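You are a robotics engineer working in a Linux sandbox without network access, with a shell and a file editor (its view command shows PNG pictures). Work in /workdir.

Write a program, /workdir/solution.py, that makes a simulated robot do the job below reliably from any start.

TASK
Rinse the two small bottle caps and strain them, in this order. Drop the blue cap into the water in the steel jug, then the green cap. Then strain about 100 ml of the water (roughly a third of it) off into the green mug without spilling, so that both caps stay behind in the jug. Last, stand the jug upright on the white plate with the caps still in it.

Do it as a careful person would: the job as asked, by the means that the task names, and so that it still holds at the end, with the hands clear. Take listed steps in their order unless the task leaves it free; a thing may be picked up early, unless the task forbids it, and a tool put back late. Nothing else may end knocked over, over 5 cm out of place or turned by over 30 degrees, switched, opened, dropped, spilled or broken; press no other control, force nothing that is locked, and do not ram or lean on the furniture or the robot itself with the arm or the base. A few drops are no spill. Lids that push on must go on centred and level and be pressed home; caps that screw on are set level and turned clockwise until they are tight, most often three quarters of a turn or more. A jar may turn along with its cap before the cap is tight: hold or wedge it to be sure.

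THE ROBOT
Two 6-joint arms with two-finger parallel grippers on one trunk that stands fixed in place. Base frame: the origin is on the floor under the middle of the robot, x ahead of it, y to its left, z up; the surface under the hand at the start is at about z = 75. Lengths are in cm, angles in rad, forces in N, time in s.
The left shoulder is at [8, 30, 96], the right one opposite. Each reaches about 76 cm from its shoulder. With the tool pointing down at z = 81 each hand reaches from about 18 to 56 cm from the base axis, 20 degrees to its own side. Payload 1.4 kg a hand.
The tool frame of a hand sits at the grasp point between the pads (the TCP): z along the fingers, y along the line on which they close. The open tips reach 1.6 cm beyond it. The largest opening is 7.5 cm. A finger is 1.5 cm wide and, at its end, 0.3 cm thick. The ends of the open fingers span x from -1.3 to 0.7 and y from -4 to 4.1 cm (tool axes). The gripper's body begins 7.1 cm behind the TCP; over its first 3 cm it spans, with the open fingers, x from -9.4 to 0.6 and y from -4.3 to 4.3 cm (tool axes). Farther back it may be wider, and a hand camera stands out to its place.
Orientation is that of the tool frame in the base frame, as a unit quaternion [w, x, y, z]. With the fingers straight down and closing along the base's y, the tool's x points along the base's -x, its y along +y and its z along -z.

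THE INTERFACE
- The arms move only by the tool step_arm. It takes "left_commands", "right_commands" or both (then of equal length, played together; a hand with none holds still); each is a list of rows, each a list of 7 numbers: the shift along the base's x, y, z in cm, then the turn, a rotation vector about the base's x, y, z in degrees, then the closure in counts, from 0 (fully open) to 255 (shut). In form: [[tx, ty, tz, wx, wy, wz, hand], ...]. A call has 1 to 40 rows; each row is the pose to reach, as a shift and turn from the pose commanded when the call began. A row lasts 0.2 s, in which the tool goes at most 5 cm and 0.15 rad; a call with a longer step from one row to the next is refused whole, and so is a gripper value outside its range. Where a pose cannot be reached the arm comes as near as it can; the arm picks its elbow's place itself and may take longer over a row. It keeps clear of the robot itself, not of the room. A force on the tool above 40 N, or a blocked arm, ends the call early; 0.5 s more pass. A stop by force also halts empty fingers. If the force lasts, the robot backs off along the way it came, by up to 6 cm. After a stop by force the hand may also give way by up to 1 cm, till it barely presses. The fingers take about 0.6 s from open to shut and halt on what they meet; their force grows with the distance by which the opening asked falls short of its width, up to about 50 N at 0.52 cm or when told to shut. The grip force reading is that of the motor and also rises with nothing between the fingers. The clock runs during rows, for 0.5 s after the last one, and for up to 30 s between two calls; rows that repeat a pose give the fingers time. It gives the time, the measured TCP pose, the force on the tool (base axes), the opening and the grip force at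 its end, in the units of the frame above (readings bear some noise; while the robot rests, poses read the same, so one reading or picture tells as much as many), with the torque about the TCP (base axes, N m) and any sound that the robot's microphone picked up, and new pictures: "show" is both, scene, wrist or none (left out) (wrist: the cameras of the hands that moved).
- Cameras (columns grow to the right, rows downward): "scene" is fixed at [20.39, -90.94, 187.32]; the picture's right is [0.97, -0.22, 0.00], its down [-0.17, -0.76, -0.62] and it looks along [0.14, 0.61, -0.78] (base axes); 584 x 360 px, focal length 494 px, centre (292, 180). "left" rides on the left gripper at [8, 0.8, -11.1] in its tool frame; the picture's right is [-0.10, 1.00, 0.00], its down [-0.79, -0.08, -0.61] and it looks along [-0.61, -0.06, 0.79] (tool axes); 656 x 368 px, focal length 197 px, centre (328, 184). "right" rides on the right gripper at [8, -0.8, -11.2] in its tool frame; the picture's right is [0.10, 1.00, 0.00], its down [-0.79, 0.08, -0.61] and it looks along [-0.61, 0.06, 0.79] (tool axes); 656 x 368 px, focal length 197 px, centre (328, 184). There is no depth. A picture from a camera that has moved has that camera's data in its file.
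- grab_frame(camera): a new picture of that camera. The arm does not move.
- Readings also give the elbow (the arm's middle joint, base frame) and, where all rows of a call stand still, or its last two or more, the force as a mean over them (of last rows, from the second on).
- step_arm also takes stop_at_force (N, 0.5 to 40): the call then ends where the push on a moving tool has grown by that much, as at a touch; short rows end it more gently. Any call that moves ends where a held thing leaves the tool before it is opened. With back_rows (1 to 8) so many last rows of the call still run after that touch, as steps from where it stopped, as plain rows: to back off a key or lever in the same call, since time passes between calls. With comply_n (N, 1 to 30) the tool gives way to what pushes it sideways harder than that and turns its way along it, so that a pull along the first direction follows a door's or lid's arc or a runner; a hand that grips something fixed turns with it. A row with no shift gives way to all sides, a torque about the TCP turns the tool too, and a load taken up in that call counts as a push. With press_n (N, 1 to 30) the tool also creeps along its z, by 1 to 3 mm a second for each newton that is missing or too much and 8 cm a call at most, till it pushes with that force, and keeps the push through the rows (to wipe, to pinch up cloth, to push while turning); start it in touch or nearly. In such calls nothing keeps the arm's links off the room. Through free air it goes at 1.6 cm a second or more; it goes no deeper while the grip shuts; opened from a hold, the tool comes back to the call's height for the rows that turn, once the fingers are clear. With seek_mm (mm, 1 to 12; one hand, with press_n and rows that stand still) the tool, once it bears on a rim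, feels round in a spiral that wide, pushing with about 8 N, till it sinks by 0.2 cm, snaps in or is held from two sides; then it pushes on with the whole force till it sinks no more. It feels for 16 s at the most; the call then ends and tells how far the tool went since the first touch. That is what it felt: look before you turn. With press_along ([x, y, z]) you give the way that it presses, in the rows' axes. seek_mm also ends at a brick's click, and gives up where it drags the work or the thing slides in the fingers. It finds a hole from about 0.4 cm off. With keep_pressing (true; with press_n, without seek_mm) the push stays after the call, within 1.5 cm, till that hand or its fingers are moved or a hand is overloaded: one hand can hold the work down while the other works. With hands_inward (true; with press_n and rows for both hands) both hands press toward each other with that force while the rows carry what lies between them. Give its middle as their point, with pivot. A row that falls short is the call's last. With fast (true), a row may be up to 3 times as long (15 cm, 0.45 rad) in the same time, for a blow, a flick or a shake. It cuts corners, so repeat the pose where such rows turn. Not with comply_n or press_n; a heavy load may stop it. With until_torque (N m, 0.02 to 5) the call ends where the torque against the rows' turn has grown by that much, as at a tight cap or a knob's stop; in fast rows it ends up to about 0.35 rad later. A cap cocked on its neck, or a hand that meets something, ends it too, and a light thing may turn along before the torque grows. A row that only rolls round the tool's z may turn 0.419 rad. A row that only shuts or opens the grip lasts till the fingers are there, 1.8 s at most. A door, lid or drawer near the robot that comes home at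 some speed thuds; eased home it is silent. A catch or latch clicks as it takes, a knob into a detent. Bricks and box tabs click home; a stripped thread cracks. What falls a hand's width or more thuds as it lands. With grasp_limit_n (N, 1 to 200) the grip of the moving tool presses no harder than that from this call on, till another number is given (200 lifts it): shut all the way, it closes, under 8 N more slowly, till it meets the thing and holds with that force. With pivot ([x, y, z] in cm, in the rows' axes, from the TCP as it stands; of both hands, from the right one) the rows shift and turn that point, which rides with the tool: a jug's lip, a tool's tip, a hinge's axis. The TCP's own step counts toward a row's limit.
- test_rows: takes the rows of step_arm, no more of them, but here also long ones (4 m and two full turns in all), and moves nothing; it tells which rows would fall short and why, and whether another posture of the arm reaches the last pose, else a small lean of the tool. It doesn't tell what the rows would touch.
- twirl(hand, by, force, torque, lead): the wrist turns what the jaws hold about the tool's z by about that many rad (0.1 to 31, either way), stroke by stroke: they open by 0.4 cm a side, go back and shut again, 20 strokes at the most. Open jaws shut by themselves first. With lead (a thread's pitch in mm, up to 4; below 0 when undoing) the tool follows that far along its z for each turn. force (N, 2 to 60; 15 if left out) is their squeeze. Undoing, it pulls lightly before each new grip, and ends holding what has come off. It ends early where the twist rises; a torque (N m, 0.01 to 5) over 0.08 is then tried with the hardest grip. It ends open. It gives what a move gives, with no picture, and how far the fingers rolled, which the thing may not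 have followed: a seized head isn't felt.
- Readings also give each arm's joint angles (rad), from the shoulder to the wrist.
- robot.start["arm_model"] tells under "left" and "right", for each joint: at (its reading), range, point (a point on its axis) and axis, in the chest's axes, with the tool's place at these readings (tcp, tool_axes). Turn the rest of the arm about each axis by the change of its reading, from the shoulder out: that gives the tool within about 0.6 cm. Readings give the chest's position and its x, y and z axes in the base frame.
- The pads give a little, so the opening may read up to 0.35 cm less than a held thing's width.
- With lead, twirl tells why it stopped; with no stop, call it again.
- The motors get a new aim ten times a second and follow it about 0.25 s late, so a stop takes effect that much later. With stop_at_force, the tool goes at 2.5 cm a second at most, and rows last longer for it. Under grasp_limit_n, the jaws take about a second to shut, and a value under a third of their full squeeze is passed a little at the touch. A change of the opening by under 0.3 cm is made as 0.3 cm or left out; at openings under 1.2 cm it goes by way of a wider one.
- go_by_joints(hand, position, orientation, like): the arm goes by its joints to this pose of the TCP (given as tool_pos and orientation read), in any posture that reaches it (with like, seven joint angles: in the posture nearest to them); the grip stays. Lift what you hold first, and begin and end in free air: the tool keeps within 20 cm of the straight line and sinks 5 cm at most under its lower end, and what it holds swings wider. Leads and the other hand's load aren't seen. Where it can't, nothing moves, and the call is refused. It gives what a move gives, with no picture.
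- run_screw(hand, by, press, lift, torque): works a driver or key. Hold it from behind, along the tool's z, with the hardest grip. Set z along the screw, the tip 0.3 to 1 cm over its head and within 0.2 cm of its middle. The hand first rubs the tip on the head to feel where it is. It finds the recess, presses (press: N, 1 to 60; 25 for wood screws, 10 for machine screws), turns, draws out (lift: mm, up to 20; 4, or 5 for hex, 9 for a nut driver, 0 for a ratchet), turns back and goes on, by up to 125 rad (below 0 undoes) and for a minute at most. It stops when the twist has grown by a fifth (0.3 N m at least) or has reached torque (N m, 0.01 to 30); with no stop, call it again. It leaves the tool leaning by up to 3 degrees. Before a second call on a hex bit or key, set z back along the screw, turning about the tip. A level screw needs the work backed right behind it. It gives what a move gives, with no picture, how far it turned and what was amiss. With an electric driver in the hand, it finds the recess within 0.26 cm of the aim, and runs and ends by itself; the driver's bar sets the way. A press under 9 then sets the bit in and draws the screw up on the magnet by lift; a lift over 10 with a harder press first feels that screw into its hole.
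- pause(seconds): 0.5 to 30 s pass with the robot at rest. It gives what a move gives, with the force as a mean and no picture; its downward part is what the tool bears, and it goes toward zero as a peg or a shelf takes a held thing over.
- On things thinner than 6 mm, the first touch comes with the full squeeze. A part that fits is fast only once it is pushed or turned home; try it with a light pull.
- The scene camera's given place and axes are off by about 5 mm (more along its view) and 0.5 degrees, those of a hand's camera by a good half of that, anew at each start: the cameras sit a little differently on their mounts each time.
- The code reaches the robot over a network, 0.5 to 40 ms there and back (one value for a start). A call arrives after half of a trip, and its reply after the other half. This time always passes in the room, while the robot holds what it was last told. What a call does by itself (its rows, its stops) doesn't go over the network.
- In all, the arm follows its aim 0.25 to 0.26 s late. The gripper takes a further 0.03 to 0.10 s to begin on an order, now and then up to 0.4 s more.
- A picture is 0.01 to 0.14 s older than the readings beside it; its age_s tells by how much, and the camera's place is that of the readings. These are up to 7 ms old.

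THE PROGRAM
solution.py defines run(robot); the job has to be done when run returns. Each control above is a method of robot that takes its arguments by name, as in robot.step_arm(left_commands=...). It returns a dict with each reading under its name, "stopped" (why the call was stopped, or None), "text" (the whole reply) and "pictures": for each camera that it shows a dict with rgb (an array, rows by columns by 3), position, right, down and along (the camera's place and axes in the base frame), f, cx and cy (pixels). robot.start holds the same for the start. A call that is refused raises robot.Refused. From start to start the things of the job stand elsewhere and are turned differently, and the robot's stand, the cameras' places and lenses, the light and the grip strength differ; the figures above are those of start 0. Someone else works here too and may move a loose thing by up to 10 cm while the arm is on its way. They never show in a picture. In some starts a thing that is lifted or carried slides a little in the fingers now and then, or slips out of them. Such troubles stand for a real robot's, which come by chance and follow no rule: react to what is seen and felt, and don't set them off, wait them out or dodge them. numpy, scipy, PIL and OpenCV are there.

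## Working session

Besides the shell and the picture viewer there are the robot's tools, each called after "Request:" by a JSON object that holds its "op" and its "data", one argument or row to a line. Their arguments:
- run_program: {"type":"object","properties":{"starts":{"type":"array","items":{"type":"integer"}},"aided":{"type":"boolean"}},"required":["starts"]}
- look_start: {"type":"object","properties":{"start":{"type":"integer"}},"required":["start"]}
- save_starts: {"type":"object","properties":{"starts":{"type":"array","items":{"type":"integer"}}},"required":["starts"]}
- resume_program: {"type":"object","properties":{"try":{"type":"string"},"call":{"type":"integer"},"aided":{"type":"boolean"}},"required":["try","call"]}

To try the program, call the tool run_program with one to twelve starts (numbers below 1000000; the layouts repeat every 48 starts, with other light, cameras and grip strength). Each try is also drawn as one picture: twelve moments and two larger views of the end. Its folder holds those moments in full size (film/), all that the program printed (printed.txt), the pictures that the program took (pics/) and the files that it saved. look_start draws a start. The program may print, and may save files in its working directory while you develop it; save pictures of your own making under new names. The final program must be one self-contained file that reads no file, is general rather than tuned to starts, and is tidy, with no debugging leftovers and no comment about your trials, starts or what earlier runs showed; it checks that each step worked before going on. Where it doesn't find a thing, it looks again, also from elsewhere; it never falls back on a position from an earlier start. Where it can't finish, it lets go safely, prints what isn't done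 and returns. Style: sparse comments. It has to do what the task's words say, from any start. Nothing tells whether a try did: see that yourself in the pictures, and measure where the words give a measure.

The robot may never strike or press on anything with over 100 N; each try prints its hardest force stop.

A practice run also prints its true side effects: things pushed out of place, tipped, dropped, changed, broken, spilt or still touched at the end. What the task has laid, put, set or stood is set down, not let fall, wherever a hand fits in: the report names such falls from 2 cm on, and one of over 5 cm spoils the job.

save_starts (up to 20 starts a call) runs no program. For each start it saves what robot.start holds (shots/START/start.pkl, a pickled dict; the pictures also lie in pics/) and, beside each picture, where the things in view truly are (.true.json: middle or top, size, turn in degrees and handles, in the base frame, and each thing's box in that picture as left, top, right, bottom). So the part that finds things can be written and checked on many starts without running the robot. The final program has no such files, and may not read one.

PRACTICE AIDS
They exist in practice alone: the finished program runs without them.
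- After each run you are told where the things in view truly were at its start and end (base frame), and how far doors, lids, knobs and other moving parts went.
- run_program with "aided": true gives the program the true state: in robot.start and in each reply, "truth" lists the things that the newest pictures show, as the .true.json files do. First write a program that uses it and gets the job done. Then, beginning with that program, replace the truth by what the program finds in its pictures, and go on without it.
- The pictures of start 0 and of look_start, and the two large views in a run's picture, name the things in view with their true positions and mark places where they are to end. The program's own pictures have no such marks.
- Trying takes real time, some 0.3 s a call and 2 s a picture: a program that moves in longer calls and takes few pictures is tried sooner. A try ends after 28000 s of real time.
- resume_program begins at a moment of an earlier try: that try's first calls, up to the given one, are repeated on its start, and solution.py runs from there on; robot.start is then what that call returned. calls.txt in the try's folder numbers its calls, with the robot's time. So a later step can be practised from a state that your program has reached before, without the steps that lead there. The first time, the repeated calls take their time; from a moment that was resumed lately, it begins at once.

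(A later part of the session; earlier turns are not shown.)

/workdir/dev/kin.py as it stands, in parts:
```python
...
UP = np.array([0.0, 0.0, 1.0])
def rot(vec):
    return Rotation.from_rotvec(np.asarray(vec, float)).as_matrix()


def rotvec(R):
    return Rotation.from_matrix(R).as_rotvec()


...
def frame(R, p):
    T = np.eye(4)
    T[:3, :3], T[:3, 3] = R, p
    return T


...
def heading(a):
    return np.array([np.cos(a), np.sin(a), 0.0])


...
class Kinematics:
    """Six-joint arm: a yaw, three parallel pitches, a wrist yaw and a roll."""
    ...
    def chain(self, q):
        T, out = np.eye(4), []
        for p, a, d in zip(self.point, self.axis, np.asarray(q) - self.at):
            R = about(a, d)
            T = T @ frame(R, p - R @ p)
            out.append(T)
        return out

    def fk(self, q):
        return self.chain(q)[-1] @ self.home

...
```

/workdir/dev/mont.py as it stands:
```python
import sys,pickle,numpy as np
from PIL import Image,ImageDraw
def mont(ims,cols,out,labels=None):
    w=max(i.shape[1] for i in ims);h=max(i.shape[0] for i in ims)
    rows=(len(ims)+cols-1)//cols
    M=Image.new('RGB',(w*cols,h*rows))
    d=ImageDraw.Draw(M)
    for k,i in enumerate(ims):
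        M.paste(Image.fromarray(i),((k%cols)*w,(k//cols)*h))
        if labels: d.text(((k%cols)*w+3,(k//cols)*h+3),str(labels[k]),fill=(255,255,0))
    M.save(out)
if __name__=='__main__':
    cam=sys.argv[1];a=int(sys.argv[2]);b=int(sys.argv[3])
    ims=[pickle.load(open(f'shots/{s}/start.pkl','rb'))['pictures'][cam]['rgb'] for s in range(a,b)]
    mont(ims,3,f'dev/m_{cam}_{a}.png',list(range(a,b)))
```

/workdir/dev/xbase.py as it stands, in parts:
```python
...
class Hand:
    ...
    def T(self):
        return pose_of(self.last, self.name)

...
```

View /workdir/dev/v.png

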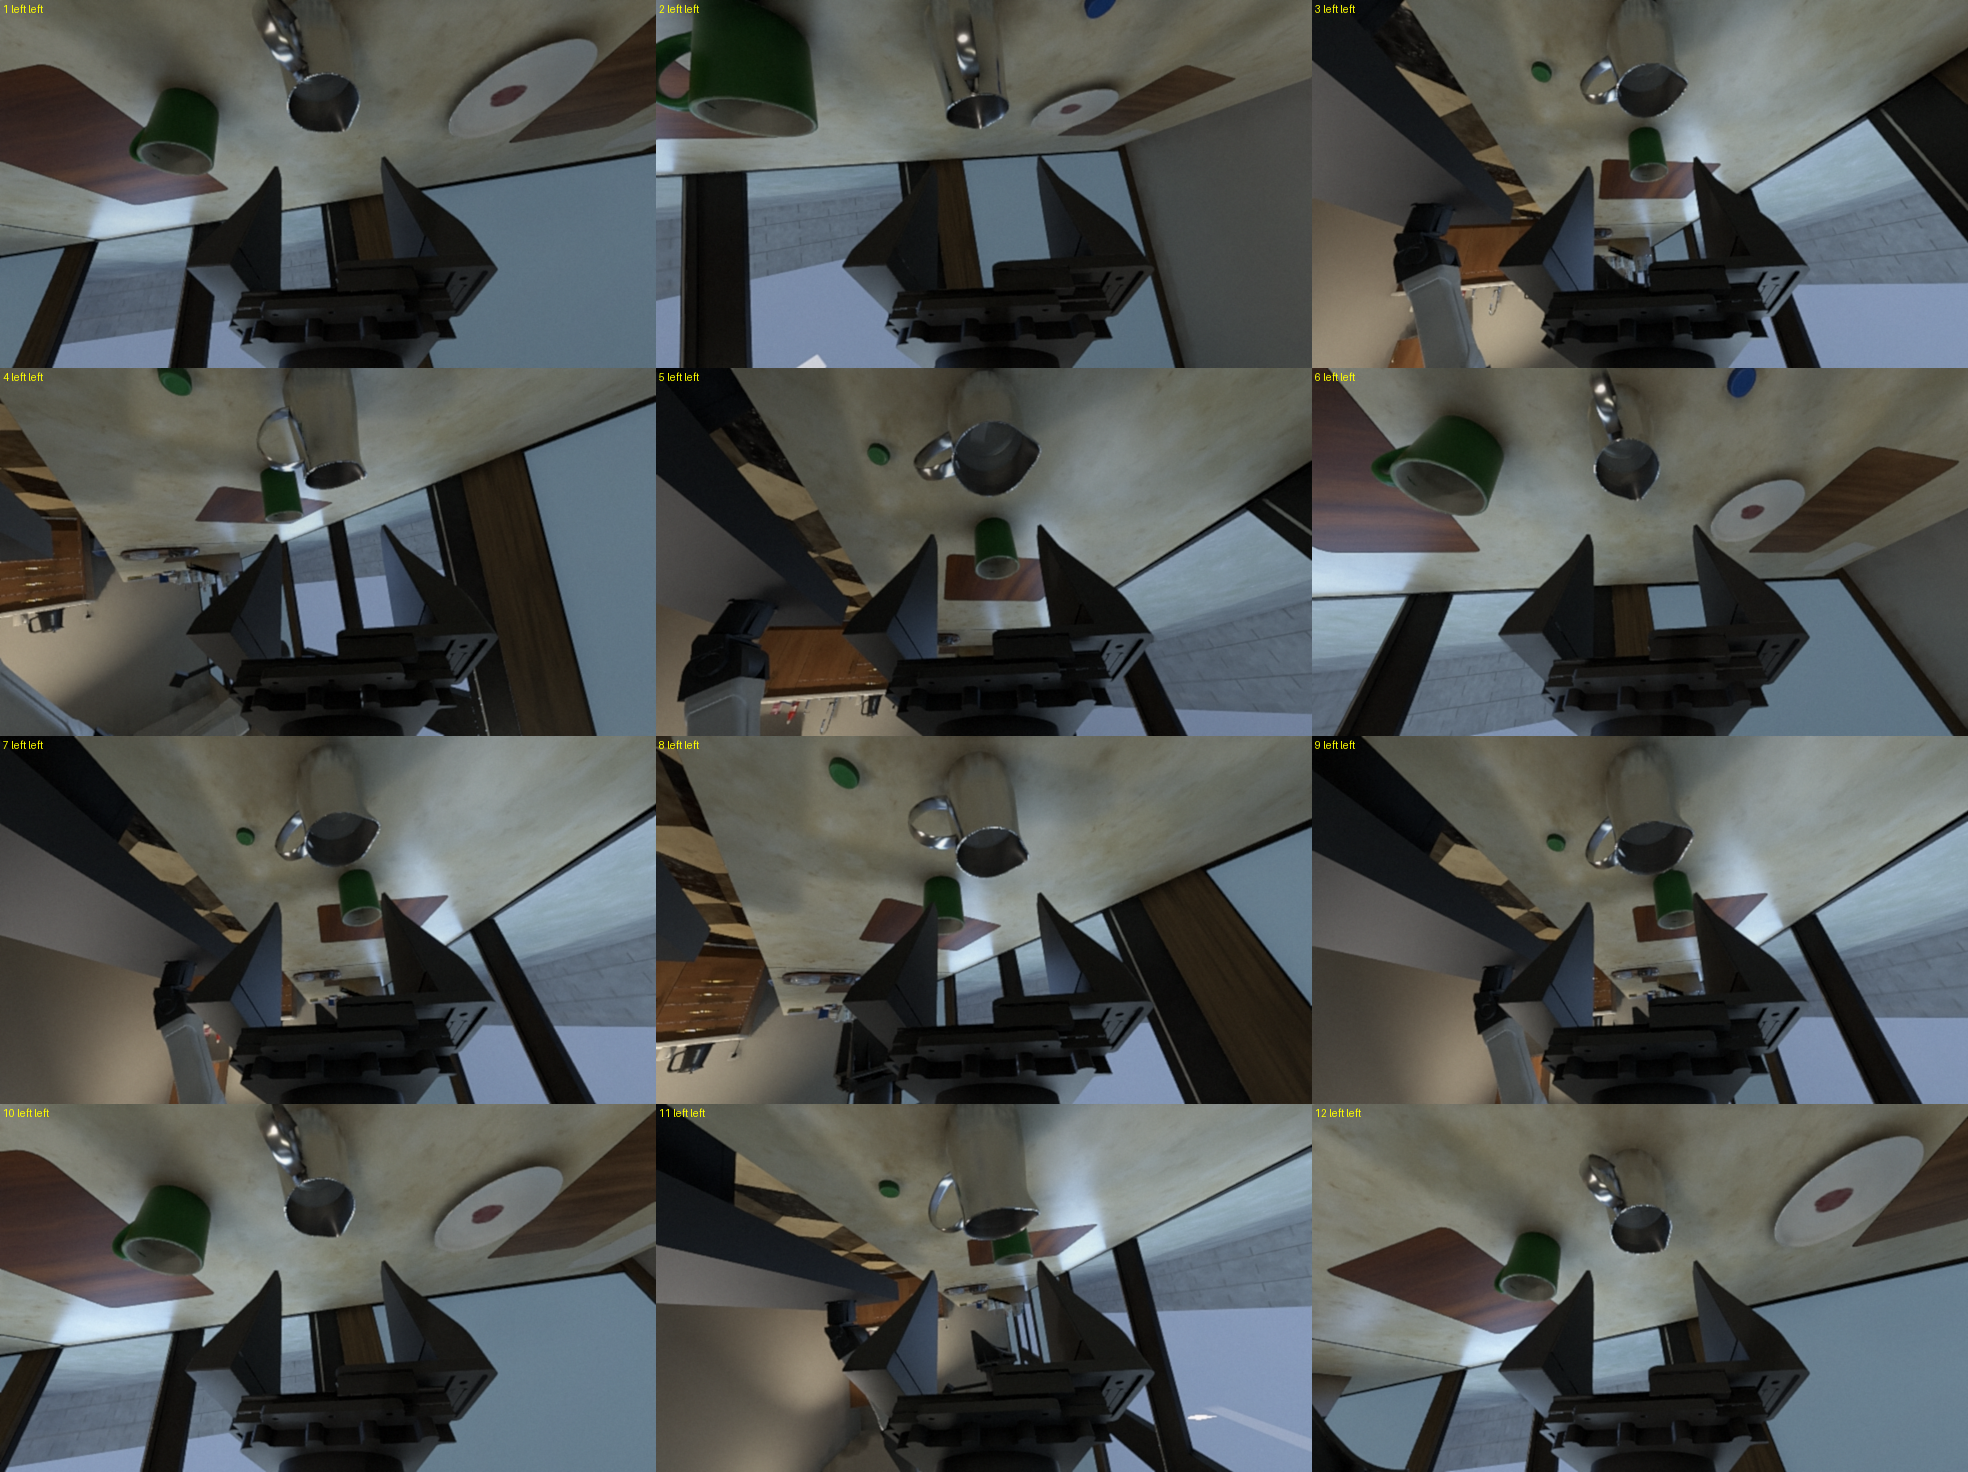

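```bash
cd /workdir; cat > dev/truepose.py <<'E'
import sys,pickle;sys.path.insert(0,'dev')
from kin import *
from scipy.optimize import least_squares
np.set_printoptions(precision=2,suppress=True,linewidth=170)
A=np.linspace(0,2*np.pi,120,endpoint=False)
def circ(c,r,z): return np.c_[c[0]+r*np.cos(A),c[1]+r*np.sin(A),0*A+z]
def cam_T(p): return frame(Rotation.from_matrix(np.array([p['right'],p['down'],p['along']]).T).as_matrix(),p['position'])
def proj(C,p,P):
    q=(P-C[:3,3])@C[:3,:3]; return q[:,:2]/q[:,2:]*p['f']+[p['cx'],p['cy']],q[:,2]
def pose_of(reply, hand):
    w, x, y, z = reply[hand + "_orientation"]
    return frame(Rotation.from_quat([x, y, z, w]).as_matrix(), reply[hand + "_tool_pos"])
def model(t):
    c=t['centre'];s=t['size']
    if t['name']=='lid': return np.r_[circ(c,s[0]/2,75),circ(c,s[0]/2,75+s[2])]
    if t['name']=='side plate': return np.r_[circ(c,9.92,76.9),circ(c,5.5,75)]
if __name__=='__main__':
    L=pickle.load(open(sys.argv[1]+'/log.pkl','rb'))
    for t,r in L[1:4]: print(r['truth'])
E
python3 dev/truepose.py runs/004_start6 | cut -c1-1200; ls runs/004_start6/pics | tail -4
```

```text
[{'name': 'lid', 'centre': [37.0, 19.1, 75.6], 'size': [3.2, 3.2, 1.3], 'yaw': -90.0, 'tilt': 0, 'foot_top_z': [75.0, 76.3]}, {'name': 'steel milk jug', 'centre': [42.5, 4.1, 80.5], 'size': [12.5, 8.6, 11.0], 'yaw': -153.0, 'tilt': 0, 'foot_top_z': [75.0, 86.0], 'handles': [[37.0, 1.4, 82.0]]}, {'name': 'lid', 'centre': [31.0, -1.9, 75.5], 'size': [2.7, 2.7, 1.1], 'yaw': -90.0, 'tilt': 0, 'foot_top_z': [75.0, 76.1]}, {'name': 'mug', 'centre': [50.0, -16.6, 79.7], 'size': [11.6, 7.8, 9.5], 'yaw': -89.0, 'tilt': 0, 'foot_top_z': [75.0, 84.5], 'handles': [[50.2, -21.9, 80.5]]}, {'name': 'side plate', 'centre': [58.4, 37.9, 76.0], 'size': [20.0, 19.7, 2.0], 'yaw':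 -142.0, 'tilt': 0, 'foot_top_z': [75.0, 77.0]}]
[{'name': 'lid', 'centre': [37.0, 19.1, 75.6], 'size': [3.2, 3.2, 1.3], 'yaw': -90.0, 'tilt': 0, 'foot_top_z': [75.0, 76.3]}, {'name': 'steel milk jug', 'centre': [42.5, 4.1, 80.5], 'size': [12.5, 8.6, 11.0], 'yaw': -153.0, 'tilt': 0, 'foot_top_z': [75.0, 86.0], 'handles': [[37.0, 1.4, 82.0]]}, {'name': 'lid', 'centre': [31.0, -1.9, 75.5], 'size': [2.7, 2.7, 1.1], 'yaw': -90.0, 'tilt': 0, 'foot_top_z': [75.0, 76.1]}, {'name': 'mug', 'centre': [50.0, -16.6, 79.7], 'size': [11.6, 7.8, 9.5], 'yaw': -89.0, 'tilt': 0, 'foot_top_z': [75.0, 84.5], 'handles': [[50.2, -21.9, 80.5]]}, {'name': 'side plate', 'centre': [58.4, 37.9, 76.0], 'size': [20.0, 19.7, 2.0], 'yaw': -142.0, 'tilt': 0, 'foot_top_z': [75.0, 77.0]}]
[{'name': 'lid', 'centre': [37.0, 19.1, 75.6], 'size': [3.2, 3.2, 1.3], 'yaw': -90.0, 'tilt': 0, 'foot_top_z': [75.0, 76.3]}, {'name': 'steel milk jug', 'centre': [42.5, 4.1, 80.5], 'size': [12.5, 8.6, 11.0], 'yaw': -153.0, 'tilt': 0, 'foot_top_z': [75.0, 86.0], 'handles': [[37.0, 1.4, 82.0]]}, {'name': 'lid', 'centre': [31.0, -1.9, 75.5], 'size': [2.7, 2.7, 1.1], 'yaw': -90.0, 'tilt': 0, 'foot_top_z': [75.0, 76.1]}, {'name': 'mug', 'centre': [50.0, -16.6, 79.7], 'size': [11.6, 7.8, 9.5], 'yaw': -89.0, 'tilt': 0, 'foot_top_z': [75.0, 84.5], 'handles': [[50.2, -21.9, 80.5]]}, {'name': 'side plate', 'centre': [58.4, 37.9, 76.0], 'size': [20.0, 19.7, 2.0], 'yaw': -142.0, 'tilt': 0, 'foot_top_z': [75.0, 77.0]}]
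123_right.json
123_right.png
127_scene.json
127_scene.png
```

```bash
cd /workdir; cat > dev/ortho.py <<'E'
import sys,pickle;sys.path.insert(0,'dev')
from truepose import *
import cv2
from mont import mont
def ortho(p,C,x0=15,x1=95,y0=-60,y1=70,res=0.2,z=75):
    xs=np.arange(x1,x0,-res);ys=np.arange(y1,y0,-res)
    X,Y=np.meshgrid(xs,ys,indexing='ij')
    u,d=proj(C,p,np.c_[X.ravel(),Y.ravel(),0*X.ravel()+z])
    u[d<1]=-10
    u=u.reshape(X.shape+(2,)).astype(np.float32)-0.5
    return cv2.remap(p['rgb'],u[...,0],u[...,1],cv2.INTER_LINEAR)
if __name__=='__main__':
    L=pickle.load(open(sys.argv[1]+'/log.pkl','rb'))
    ims=[]
    for i in [1,3,5,6,15,17,18,21,29]:
        for c,p in L[i][1]['pictures'].items():
            ims.append(ortho(p,cam_T(p)))
    mont(ims,3,'dev/v.png')
E
python3 dev/ortho.py runs/004_start6
```

```text
(no output)
```

View /workdir/dev/v.png

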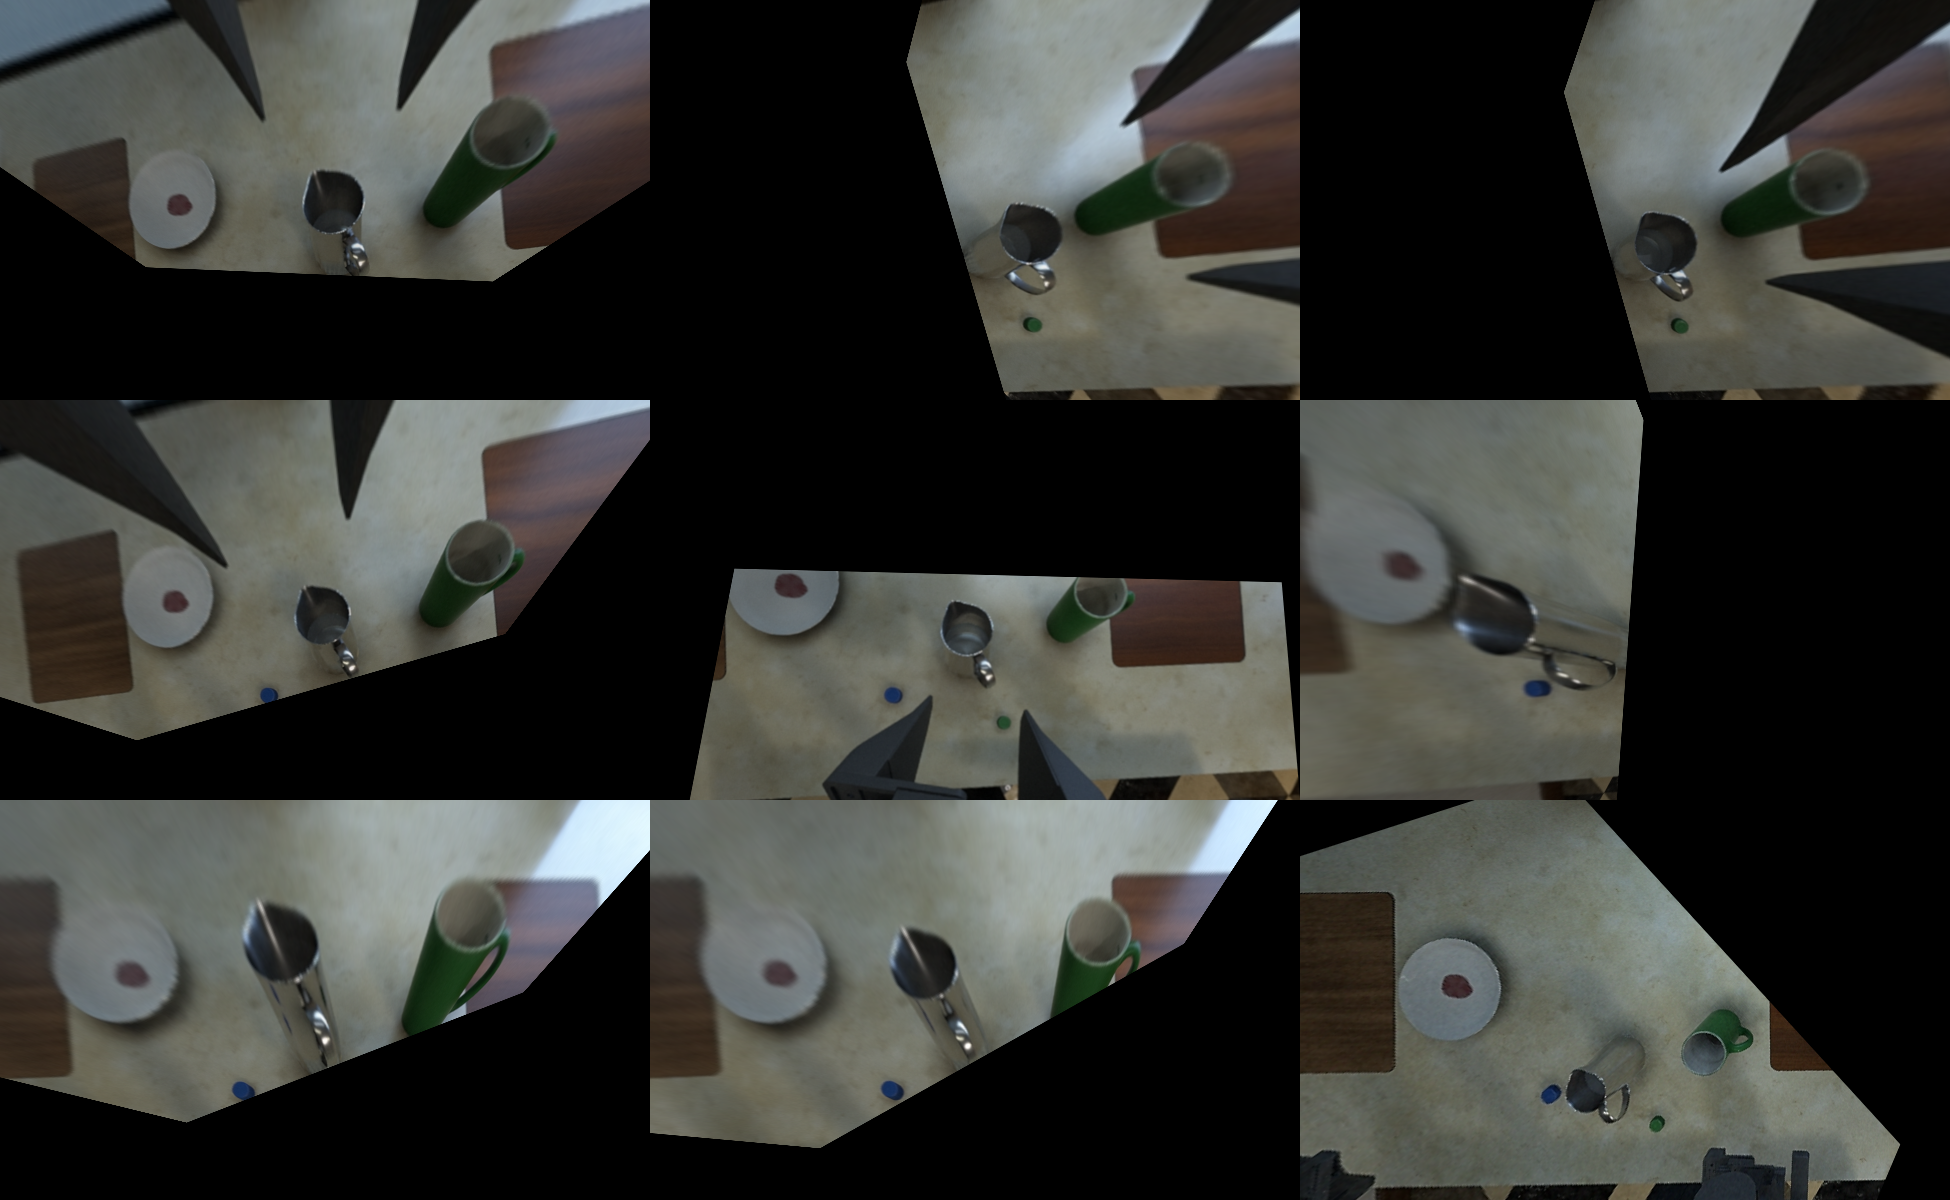

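```bash
cd /workdir; cat > dev/t2.py <<'E'
import sys,pickle;sys.path.insert(0,'dev')
from ortho import *
L=pickle.load(open(sys.argv[1]+'/log.pkl','rb'))
ims=[]
for i in [1,5,6,15,21,29]:
    for c,p in L[i][1]['pictures'].items():
        o=ortho(p,cam_T(p),20,80,-30,45,0.125).astype(np.float32)
        g=np.log(o[...,2]*.5+o[...,1]*.5+5)
        h=cv2.GaussianBlur(g,(0,0),1.5)-cv2.GaussianBlur(g,(0,0),8)
        ims.append(np.repeat(np.clip(128+h*3000,0,255).astype(np.uint8)[...,None],3,2))
mont(ims,3,'dev/v.png')
E
python3 dev/t2.py runs/004_start6
```

```text
(no output)
```

View /workdir/dev/v.png

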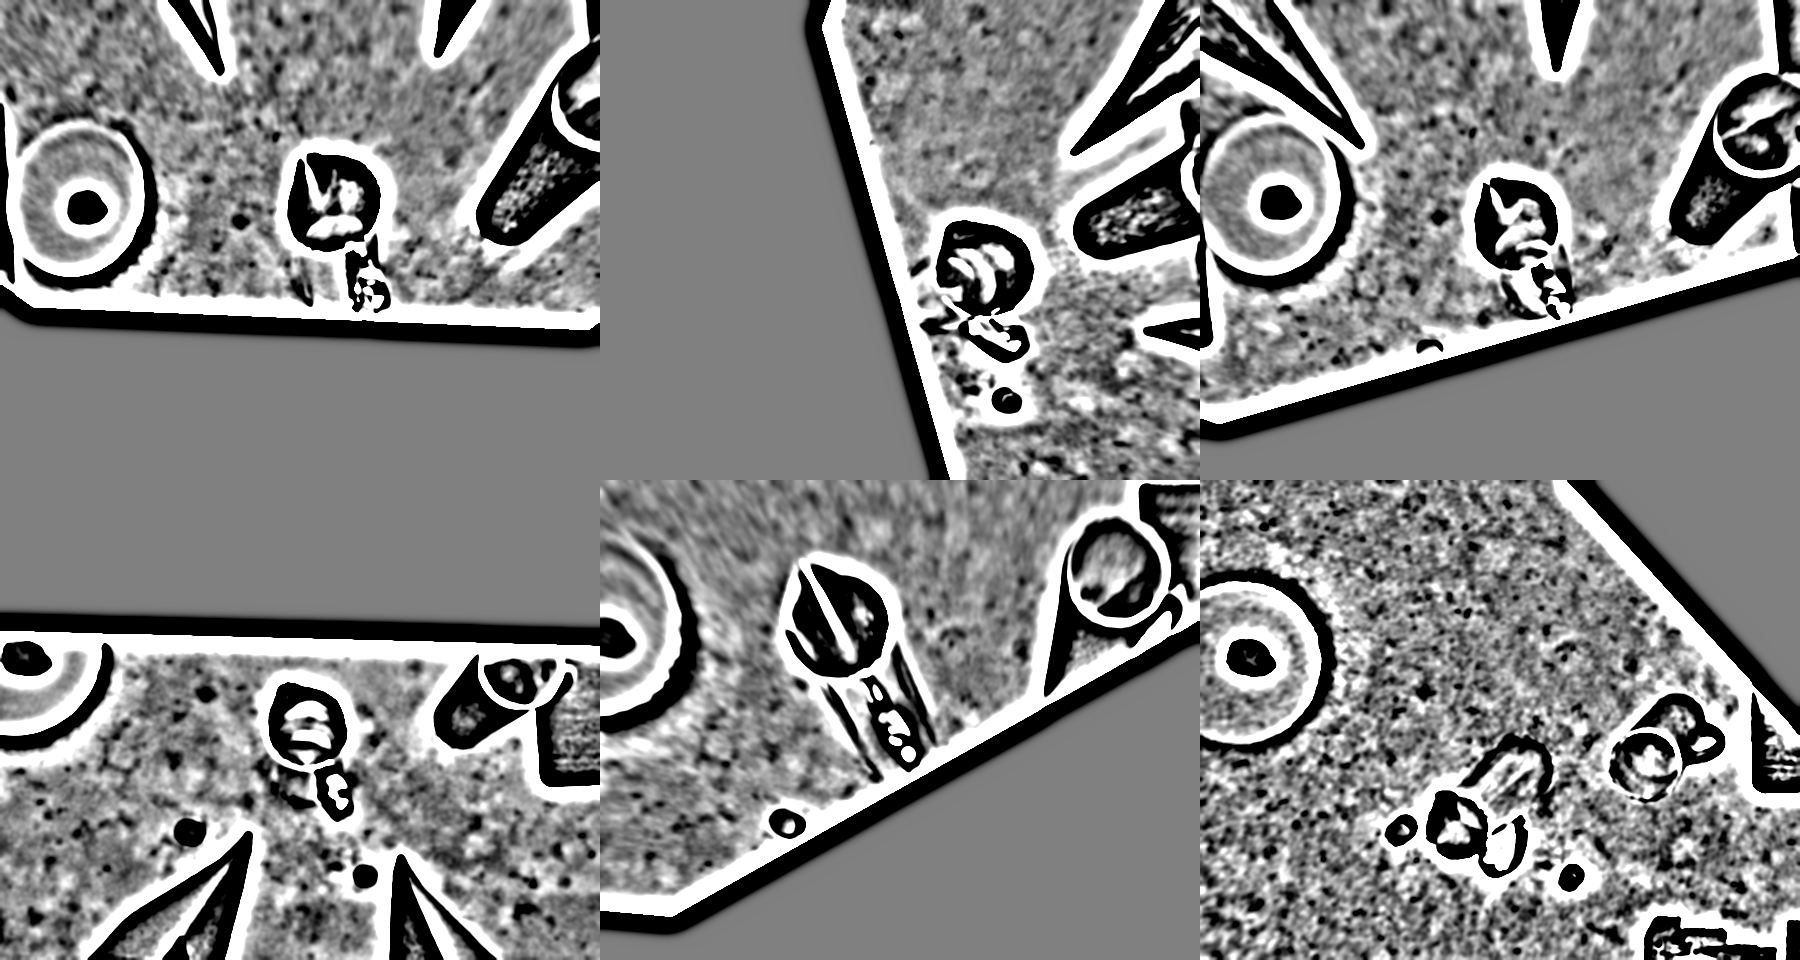

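```bash
cd /workdir; cat > dev/reg0.py <<'E'
import sys,pickle,time;sys.path.insert(0,'dev')
from truepose import *
import cv2
from mont import mont
TABLE=75.0;RES=0.2;X0,Y0,NX,NY=10,-75,450,750
GX,GY=np.meshgrid(X0+RES*np.arange(NX),Y0+RES*np.arange(NY),indexing='ij')
GP=np.c_[GX.ravel(),GY.ravel(),0*GX.ravel()+TABLE]
def blur(a,s): return cv2.GaussianBlur(a,(0,0),s)
def texture(p,C,reach=None):
    u,d=proj(C,p,GP);u[d<1]=-10
    u=u.reshape(NX,NY,2).astype(np.float32)-0.5
    g=np.log(p['rgb'].astype(np.float32)@np.float32([.25,.3,.45])+4)
    h=C[2,3]-TABLE
    if p['f']/h*RES>1.2: g=blur(g,0.35*p['f']/h*RES)
    g=cv2.remap(g,u[...,0],u[...,1],cv2.INTER_LINEAR,borderValue=0)
    ok=(u[...,0]>1)&(u[...,1]>1)&(u[...,0]<2*p['cx']-2)&(u[...,1]<2*p['cy']-2)
    if reach: ok&=np.hypot(GX-C[0,3],GY-C[1,3])<reach*h
    level=np.percentile(g[ok],70) if ok.any() else 0
    ok&=g>level-0.6
    s=blur(g,1.2)
    edge=np.hypot(*np.gradient(s))>0.035
    ok&=cv2.dilate((edge|~ok).astype(np.uint8),np.ones((5,5)))==0
    w=ok.astype(np.float32)
    t=blur(g*w,1.2)/(blur(w,1.2)+1e-4)-blur(g*w,5)/(blur(w,5)+1e-4)
    sd=np.sqrt(blur(t*t*w,15)/(blur(w,15)+1e-4))+1e-3
    return np.clip(t/sd,-2.5,2.5)*w,w
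def matches(t,w,mt,mw,half,rng,stride):
    out=[]
    for i in range(half+rng,NX-half-rng,stride):
        for j in range(half+rng,NY-half-rng,stride):
            sl=np.s_[i-half:i+half+1,j-half:j+half+1]
            if w[sl].mean()<0.45 or mw[sl].mean()<0.3: continue
            big=np.s_[i-half-rng:i+half+rng+1,j-half-rng:j+half+rng+1]
            c=cv2.matchTemplate(mt[big],t[sl],cv2.TM_CCORR)/(2*half+1)**2
            ii,jj=np.nonzero(w[sl])
            out.append((np.array([X0+RES*(i-half+ii.mean()),Y0+RES*(j-half+jj.mean()),TABLE]),c))
    return out
def moved(C,piv,x):
    R=rot(x[3:]);return frame(R@C[:3,:3],piv+R@(C[:3,3]-piv)+x[:3])
def shifts(C,piv,X,P):
    R=Rotation.from_rotvec(X[:,3:]).as_matrix()
    o=piv+R@(C[:3,3]-piv)+X[:,:3]
    d=np.einsum('hij,pj->hpi',R,P-C[:3,3])
    s=(TABLE-o[:,None,2])/np.minimum(d[...,2],-1e-3)
    return (o[:,None]+d*s[...,None]-P)[...,:2]
def register(p,C,piv,mt,mw,sp=0.6,sa=0.06):
    rng=np.random.default_rng(0)
    t,w=texture(p,C,2.0)
    M=matches(t,w,mt,mw,20,35,20)
    if len(M)<4: return None
    P=np.array([m[0] for m in M]);S=np.array([blur(m[1],1.5) for m in M])
    S=np.maximum(S,0)**2
    def score(X):
        d=np.clip(np.round(shifts(C,piv,X,P)/RES).astype(int)+35,0,70)
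        return S[np.arange(len(P)),d[...,0],d[...,1]].sum(1)
    sig=np.array([sp]*3+[sa]*3)
    X=rng.normal(size=(20000,6))*sig
    for k in (0.3,0.2,0.1,0.05):
        X=X[np.argsort(-score(X))[:100]]
        X=np.r_[X,np.repeat(X,30,0)+rng.normal(size=(3000,6))*sig*k]
    C=moved(C,piv,X[np.argmax(score(X))])
    for r in (8,4,3):
        t,w=texture(p,C,2.5)
        M=matches(t,w,mt,mw,15,r,12)
        P=[];D=[];W=[]
        for q,c in M:
            i,j=np.unravel_index(np.argmax(c),c.shape)
            if min(i,j)==0 or max(i,j)==2*r or c[i,j]<0.15: continue
            di=(c[i+1,j]-c[i-1,j])/(2*(2*c[i,j]-c[i+1,j]-c[i-1,j]));dj=(c[i,j+1]-c[i,j-1])/(2*(2*c[i,j]-c[i,j+1]-c[i,j-1]))
            P.append(q);D.append([(i+di-r)*RES,(j+dj-r)*RES]);W.append(c[i,j])
        if len(P)<8: return None
        P,D,W=map(np.array,(P,D,W))
        f=lambda x:np.r_[((shifts(C,piv,x[None],P)[0]-D)*W[:,None]/0.4/0.1).ravel(),x/sig*.3]
        s=least_squares(f,np.zeros(6),loss='cauchy',x_scale=sig)
        C=moved(C,piv,s.x)
    e=np.linalg.norm(shifts(C,piv,np.zeros((1,6)),P)[0]*0+s.fun[:-6].reshape(-1,2),axis=1)
    cov=np.linalg.inv(s.jac.T@s.jac)
    return C,dict(n=len(M),inl=int((e<2).sum()),med=np.median(e),w=W.mean(),sd=np.sqrt(np.diag(cov))*[1,1,1,57,57,57])
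if __name__=='__main__':
    L=pickle.load(open(sys.argv[1]+'/log.pkl','rb'))
    sp=L[-1][1]['pictures']['scene']
    mt,mw=texture(sp,cam_T(sp))
    out=[]
    for i,(h,r) in enumerate(L):
        if h not in('left','right'):continue
        p=r['pictures'][h];C=cam_T(p);T=pose_of(r,h)
        t0=time.time();o=register(p,C,T[:3,3],mt,mw)
        if o is None: print(i,'fail');continue
        T2=o[0]@np.linalg.inv(C)@T
        print(i,h,T2[:3,3]-T[:3,3],np.degrees(rotvec(T2[:3,:3]@T[:3,:3].T)),o[1]['n'],o[1]['inl'],'%.2f %.2f'%(o[1]['med'],o[1]['w']),o[1]['sd'],'%.1f'%(time.time()-t0))
        out.append((i,h,o[0],o[1]))
    pickle.dump(out,open(sys.argv[1]+'/reg.pkl','wb'))
E
python3 dev/reg0.py runs/004_start6
```

```text
1 left [ 0.04  0.73 -0.63] [ 5.54  0.2  -4.17] 384 202 1.41 0.46 [0.02 0.03 0.02 0.04 0.04 0.04] 0.7
2 left [ 0.19  0.71 -0.05] [ 6.12  0.95 -3.8 ] 206 137 1.20 0.47 [0.04 0.04 0.03 0.05 0.05 0.06] 0.4
3 left [ 0.18  0.16 -0.94] [ 4.39 -1.73 -4.36] 292 173 1.39 0.47 [0.04 0.03 0.03 0.06 0.05 0.04] 0.5
4 left [ 0.27  0.23 -1.15] [ 5.69 -1.96 -1.98] 230 147 1.14 0.48 [0.03 0.03 0.02 0.04 0.04 0.05] 0.4
5 left [ 0.17  0.38 -0.84] [ 4.23 -1.49 -4.64] 247 155 1.38 0.45 [0.03 0.03 0.03 0.08 0.06 0.04] 0.5
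6 left [-0.14  0.6  -0.48] [ 4.91  0.92 -4.78] 466 254 1.51 0.46 [0.02 0.02 0.02 0.03 0.02 0.03] 0.8
7 left [ 0.06  0.05 -0.85] [ 4.04 -1.79 -4.58] 247 162 1.20 0.45 [0.04 0.02 0.02 0.04 0.06 0.05] 0.5
8 left [ 0.18  0.43 -0.93] [ 5.14 -1.32 -3.79] 409 272 1.28 0.48 [0.02 0.02 0.01 0.03 0.03 0.02] 0.6
9 left [-0.05 -0.   -0.81] [ 3.94 -2.05 -4.43] 238 147 1.38 0.43 [0.05 0.02 0.02 0.04 0.06 0.05] 0.5
10 left [-0.02  0.76 -0.57] [ 5.39  0.36 -4.41] 404 217 1.44 0.46 [0.02 0.03 0.02 0.04 0.03 0.04] 0.6
11 left [ 0.09 -0.23 -0.93] [ 3.97 -2.52 -3.2 ] 194 93 1.41 0.39 [0.07 0.03 0.03 0.08 0.07 0.08] 0.4
12 left [ 0.03  0.71 -0.75] [ 5.03 -0.19 -4.67] 451 256 1.19 0.44 [0.02 0.02 0.01 0.03 0.03 0.02] 0.7
13 left [ 0.22  0.02 -1.14] [ 5.11 -2.15 -2.25] 259 166 1.24 0.49 [0.03 0.03 0.02 0.04 0.04 0.04] 0.4
14 left [ 0.08  0.7  -0.72] [ 5.03 -0.24 -4.55] 425 264 1.24 0.45 [0.02 0.02 0.01 0.03 0.03 0.02] 0.7
15 right [-0.   -0.88 -0.76] [-1.07 -0.78 -1.93] 443 281 1.23 0.47 [0.02 0.02 0.01 0.02 0.05 0.01] 0.8
16 right [ 0.01  0.   -0.48] [-2.21  0.99 -2.33] 492 252 1.65 0.47 [0.02 0.02 0.02 0.02 0.02 0.03] 0.7
17 right [-0.51  0.38 -0.6 ] [-1.74  3.31 -2.2 ] 267 186 1.24 0.45 [0.04 0.02 0.02 0.04 0.03 0.05] 0.4
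18 right [ 0.43 -0.17 -0.49] [-1.06  0.86 -2.09] 214 123 1.51 0.45 [0.04 0.04 0.03 0.05 0.05 0.07] 0.4
19 right [-0.21 -0.64 -0.68] [-1.22 -1.16 -1.65] 418 262 1.22 0.46 [0.02 0.02 0.01 0.02 0.05 0.01] 0.8
20 right [ 0.09 -0.01 -0.57] [-1.19  1.39 -2.12] 253 143 1.43 0.46 [0.04 0.03 0.02 0.05 0.05 0.05] 0.4
21 right [ 0.32 -0.22 -0.51] [-1.07  1.3  -2.15] 334 176 1.61 0.47 [0.03 0.03 0.02 0.03 0.03 0.04] 0.5
22 right [-0.09  0.18 -0.6 ] [-1.59  2.22 -2.38] 342 206 1.34 0.47 [0.03 0.02 0.02 0.04 0.03 0.04] 0.5
23 right [ 0.22 -0.22 -0.53] [-1.53  0.93 -2.52] 421 205 1.56 0.48 [0.02 0.03 0.02 0.04 0.02 0.04] 0.7
24 right [ 0.57 -0.44 -0.58] [-1.52 -0.22 -2.27] 324 172 1.50 0.44 [0.02 0.04 0.02 0.04 0.04 0.04] 0.5
25 right [-0.69  0.33 -0.6 ] [-2.4   2.78 -2.38] 481 280 1.28 0.45 [0.02 0.02 0.02 0.03 0.02 0.03] 0.7
26 right [-0.73  0.28 -0.59] [-2.33  2.9  -2.34] 303 197 1.24 0.46 [0.03 0.02 0.02 0.04 0.02 0.04] 0.5
27 right [-0.16 -0.85 -0.79] [-1.48 -0.47 -2.15] 442 296 1.28 0.46 [0.03 0.02 0.01 0.02 0.06 0.01] 0.9
28 right [-0.82  0.2  -0.55] [-2.8   2.76 -2.09] 270 183 1.08 0.43 [0.03 0.02 0.02 0.04 0.03 0.04] 0.5
```

```bash
cd /workdir; cat > dev/t3.py <<'E'
import sys,pickle;sys.path.insert(0,'dev')
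from truepose import *
L=pickle.load(open(sys.argv[1]+'/log.pkl','rb'));G=pickle.load(open(sys.argv[1]+'/reg.pkl','rb'))
S=L[0][1]
K={h:Kinematics(S['arm_model'][h],np.array(S['chest position'])) for h in('left','right')}
def se(x): return frame(rot(x[3:]),x[:3])
def grav(k,q):
    ch=k.chain(q);P=np.array([(T@np.r_[p,1])[:3] for T,p in zip(ch,k.point)]);A=np.array([T[:3,:3]@a for T,a in zip(ch,k.axis)])
    T=k.fk(q)
    pts=[((P[1]+P[2])/2,1.2,1),((P[2]+P[3])/2,1.0,2),(P[3],.4,2),(P[4],.4,3),((T@[-4,0,-10,1])[:3],.7,5)]
    return np.array([sum(m*9.8*np.cross(c-P[j],-UP)@A[j]/100 for c,m,l in pts if l>=j) for j in range(6)])
def res(x,mode):
    out=[]
    for i,h,C,_ in G:
        r=L[i][1];o=0 if h=='left' else 12
        q=np.array(r[h+'_joint angles'])[Kinematics.JOINTS];T=pose_of(r,h);M=np.linalg.inv(T)@cam_T(r['pictures'][h])
        g=grav(K[h],q)
        dq=x[o:o+6]+(x[30:36]*g if mode>=1 else 0)+(x[36:42]*np.tanh(g/0.05) if mode>=2 else 0)
        Tt=K[h].fk(q+dq)@np.linalg.inv(K[h].fk(q))@T
        if mode>=3: Tt=Tt@se(x[42+o//2:48+o//2])
        Cp=Tt@M@se(x[o+6:o+12])
        Cp=frame(np.eye(3),[45,0,75])@se(x[24:30])@frame(np.eye(3),[-45,0,-75])@Cp
        out.append(np.r_[(Cp[:3,3]-C[:3,3])/0.1,np.degrees(rotvec(Cp[:3,:3]@C[:3,:3].T))/0.2])
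    return np.array(out)
pri=np.r_[[.06]*6,[.3]*3,[.006]*3,[.06]*6,[.3]*3,[.006]*3,[1,1,.5,.005,.005,.01],[.02]*6,[.01]*6,([.3]*3+[.05]*3)*2]
for mode in range(4):
    s=least_squares(lambda x:np.r_[res(x,mode).ravel(),x/pri],np.zeros(54),x_scale=pri)
    e=res(s.x,mode)*[.1,.1,.1,.2,.2,.2];x=s.x
    print(mode,'rms',np.sqrt((e**2).mean(0)))
    print('  L',np.degrees(x[:6]),x[6:9],np.degrees(x[9:12]),'\n  R',np.degrees(x[12:18]),x[18:21],np.degrees(x[21:24]),'\n  W',x[24:27],np.degrees(x[27:30]),'g',np.degrees(x[30:36]),'b',np.degrees(x[36:42]))
    if mode==3: print(x[42:45],np.degrees(x[45:48]),x[48:51],np.degrees(x[51:54]))
E
python3 dev/t3.py runs/004_start6
```

```text
0 rms [0.08 0.08 0.1  0.1  0.13 0.16]
  L [ 0.99  0.31  0.98  0.95  2.78 -4.66] [-0.1  -0.21  0.38] [0.39 0.1  0.18] 
  R [0.66 0.7  0.21 1.66 0.9  2.83] [0.13 0.01 0.65] [ 0.1  -0.26 -0.21] 
  W [ 0.59 -0.32  0.55] [-0.26 -0.47 -0.13] g [0. 0. 0. 0. 0. 0.] b [0. 0. 0. 0. 0. 0.]
1 rms [0.07 0.08 0.09 0.09 0.11 0.16]
  L [ 1.03 -0.68 -0.96  1.31  2.62 -4.48] [-0.09 -0.25  0.41] [0.28 0.16 0.22] 
  R [ 0.81 -0.12 -2.    2.11  0.97  2.86] [0.15 0.02 0.67] [ 0.02 -0.21 -0.18] 
  W [ 0.78 -0.32  0.39] [-0.14 -0.6  -0.24] g [-0.    0.08  0.34  0.29  0.77  0.01] b [0. 0. 0. 0. 0. 0.]
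2 rms [0.07 0.08 0.09 0.09 0.11 0.16]
  L [ 1.03 -0.67 -0.92  1.22  2.61 -4.47] [-0.09 -0.25  0.42] [0.26 0.16 0.22] 
  R [ 0.81 -0.12 -1.97  2.03  0.98  2.86] [0.15 0.03 0.67] [ 0.01 -0.21 -0.18] 
  W [ 0.79 -0.32  0.38] [-0.14 -0.6  -0.24] g [0.   0.09 0.34 0.31 0.59 0.01] b [-0.   -0.02 -0.08  0.1   0.04  0.03]
3 rms [0.07 0.08 0.09 0.09 0.11 0.16]
  L [ 1.02 -0.69 -0.89  1.2   2.6  -2.76] [ 0.03 -0.17  0.21] [ 0.05 -0.    0.02] 
  R [ 0.82 -0.11 -1.92  1.98  0.98  2.11] [0.08 0.01 0.34] [-0.    0.02  0.02] 
  W [ 0.79 -0.33  0.42] [-0.13 -0.6  -0.25] g [-0.    0.09  0.34  0.31  0.6   0.01] b [ 0.   -0.02 -0.08  0.1   0.04  0.03]
[0.   0.04 0.27] [-0.29  0.19  1.76] [-0.21  0.09  0.27] [ 0.31 -0.01  0.73]
```

```bash
cd /workdir; cat > dev/t4.py <<'E'
import sys,pickle;sys.path.insert(0,'dev')
from truepose import *
import cv2
from mont import mont
run='runs/004_start6'
L=pickle.load(open(run+'/log.pkl','rb'));G=pickle.load(open(run+'/reg.pkl','rb'))
def se(x): return frame(rot(x[3:]),x[:3])
def plane(p,C,o,ex,ey,a,b,res=0.025):
    X,Y=np.meshgrid(np.arange(*a,res),np.arange(b[1],b[0],-res))
    P=o+X.reshape(-1,1)*ex+Y.reshape(-1,1)*ey
    u,d=proj(C,p,P);u=u.reshape(X.shape+(2,)).astype(np.float32)-0.5
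    im=cv2.remap(p['rgb'],u[...,0],u[...,1],cv2.INTER_CUBIC)
    im=np.clip(im*1.6,0,255).astype(np.uint8)
    for k in range(int(a[0]),int(a[1])+1):
        for l in range(int(b[0]),int(b[1])+1):
            cv2.circle(im,(int((k-a[0])/res),int((b[1]-l)/res)),2 if k==0 or l==0 else 1,(255,0,0),-1)
    return im
if __name__=='__main__':
    c=np.array([42.5+.9,4.1-.35,75]);hd=heading(np.radians(-153));sd=np.cross(UP,hd)
    ims=[]
    for i,h,C,_ in G:
        if i in (1,3,5,6,12,15,16,19,23,24,25,27):
            ims.append(plane(L[i][1]['pictures'][h],C,c+[0,0,10.8],hd,sd,(-6,10),(-5,5)))
    mont(ims,3,'dev/v.png')
E
python3 dev/t4.py
```

```text
(no output)
```

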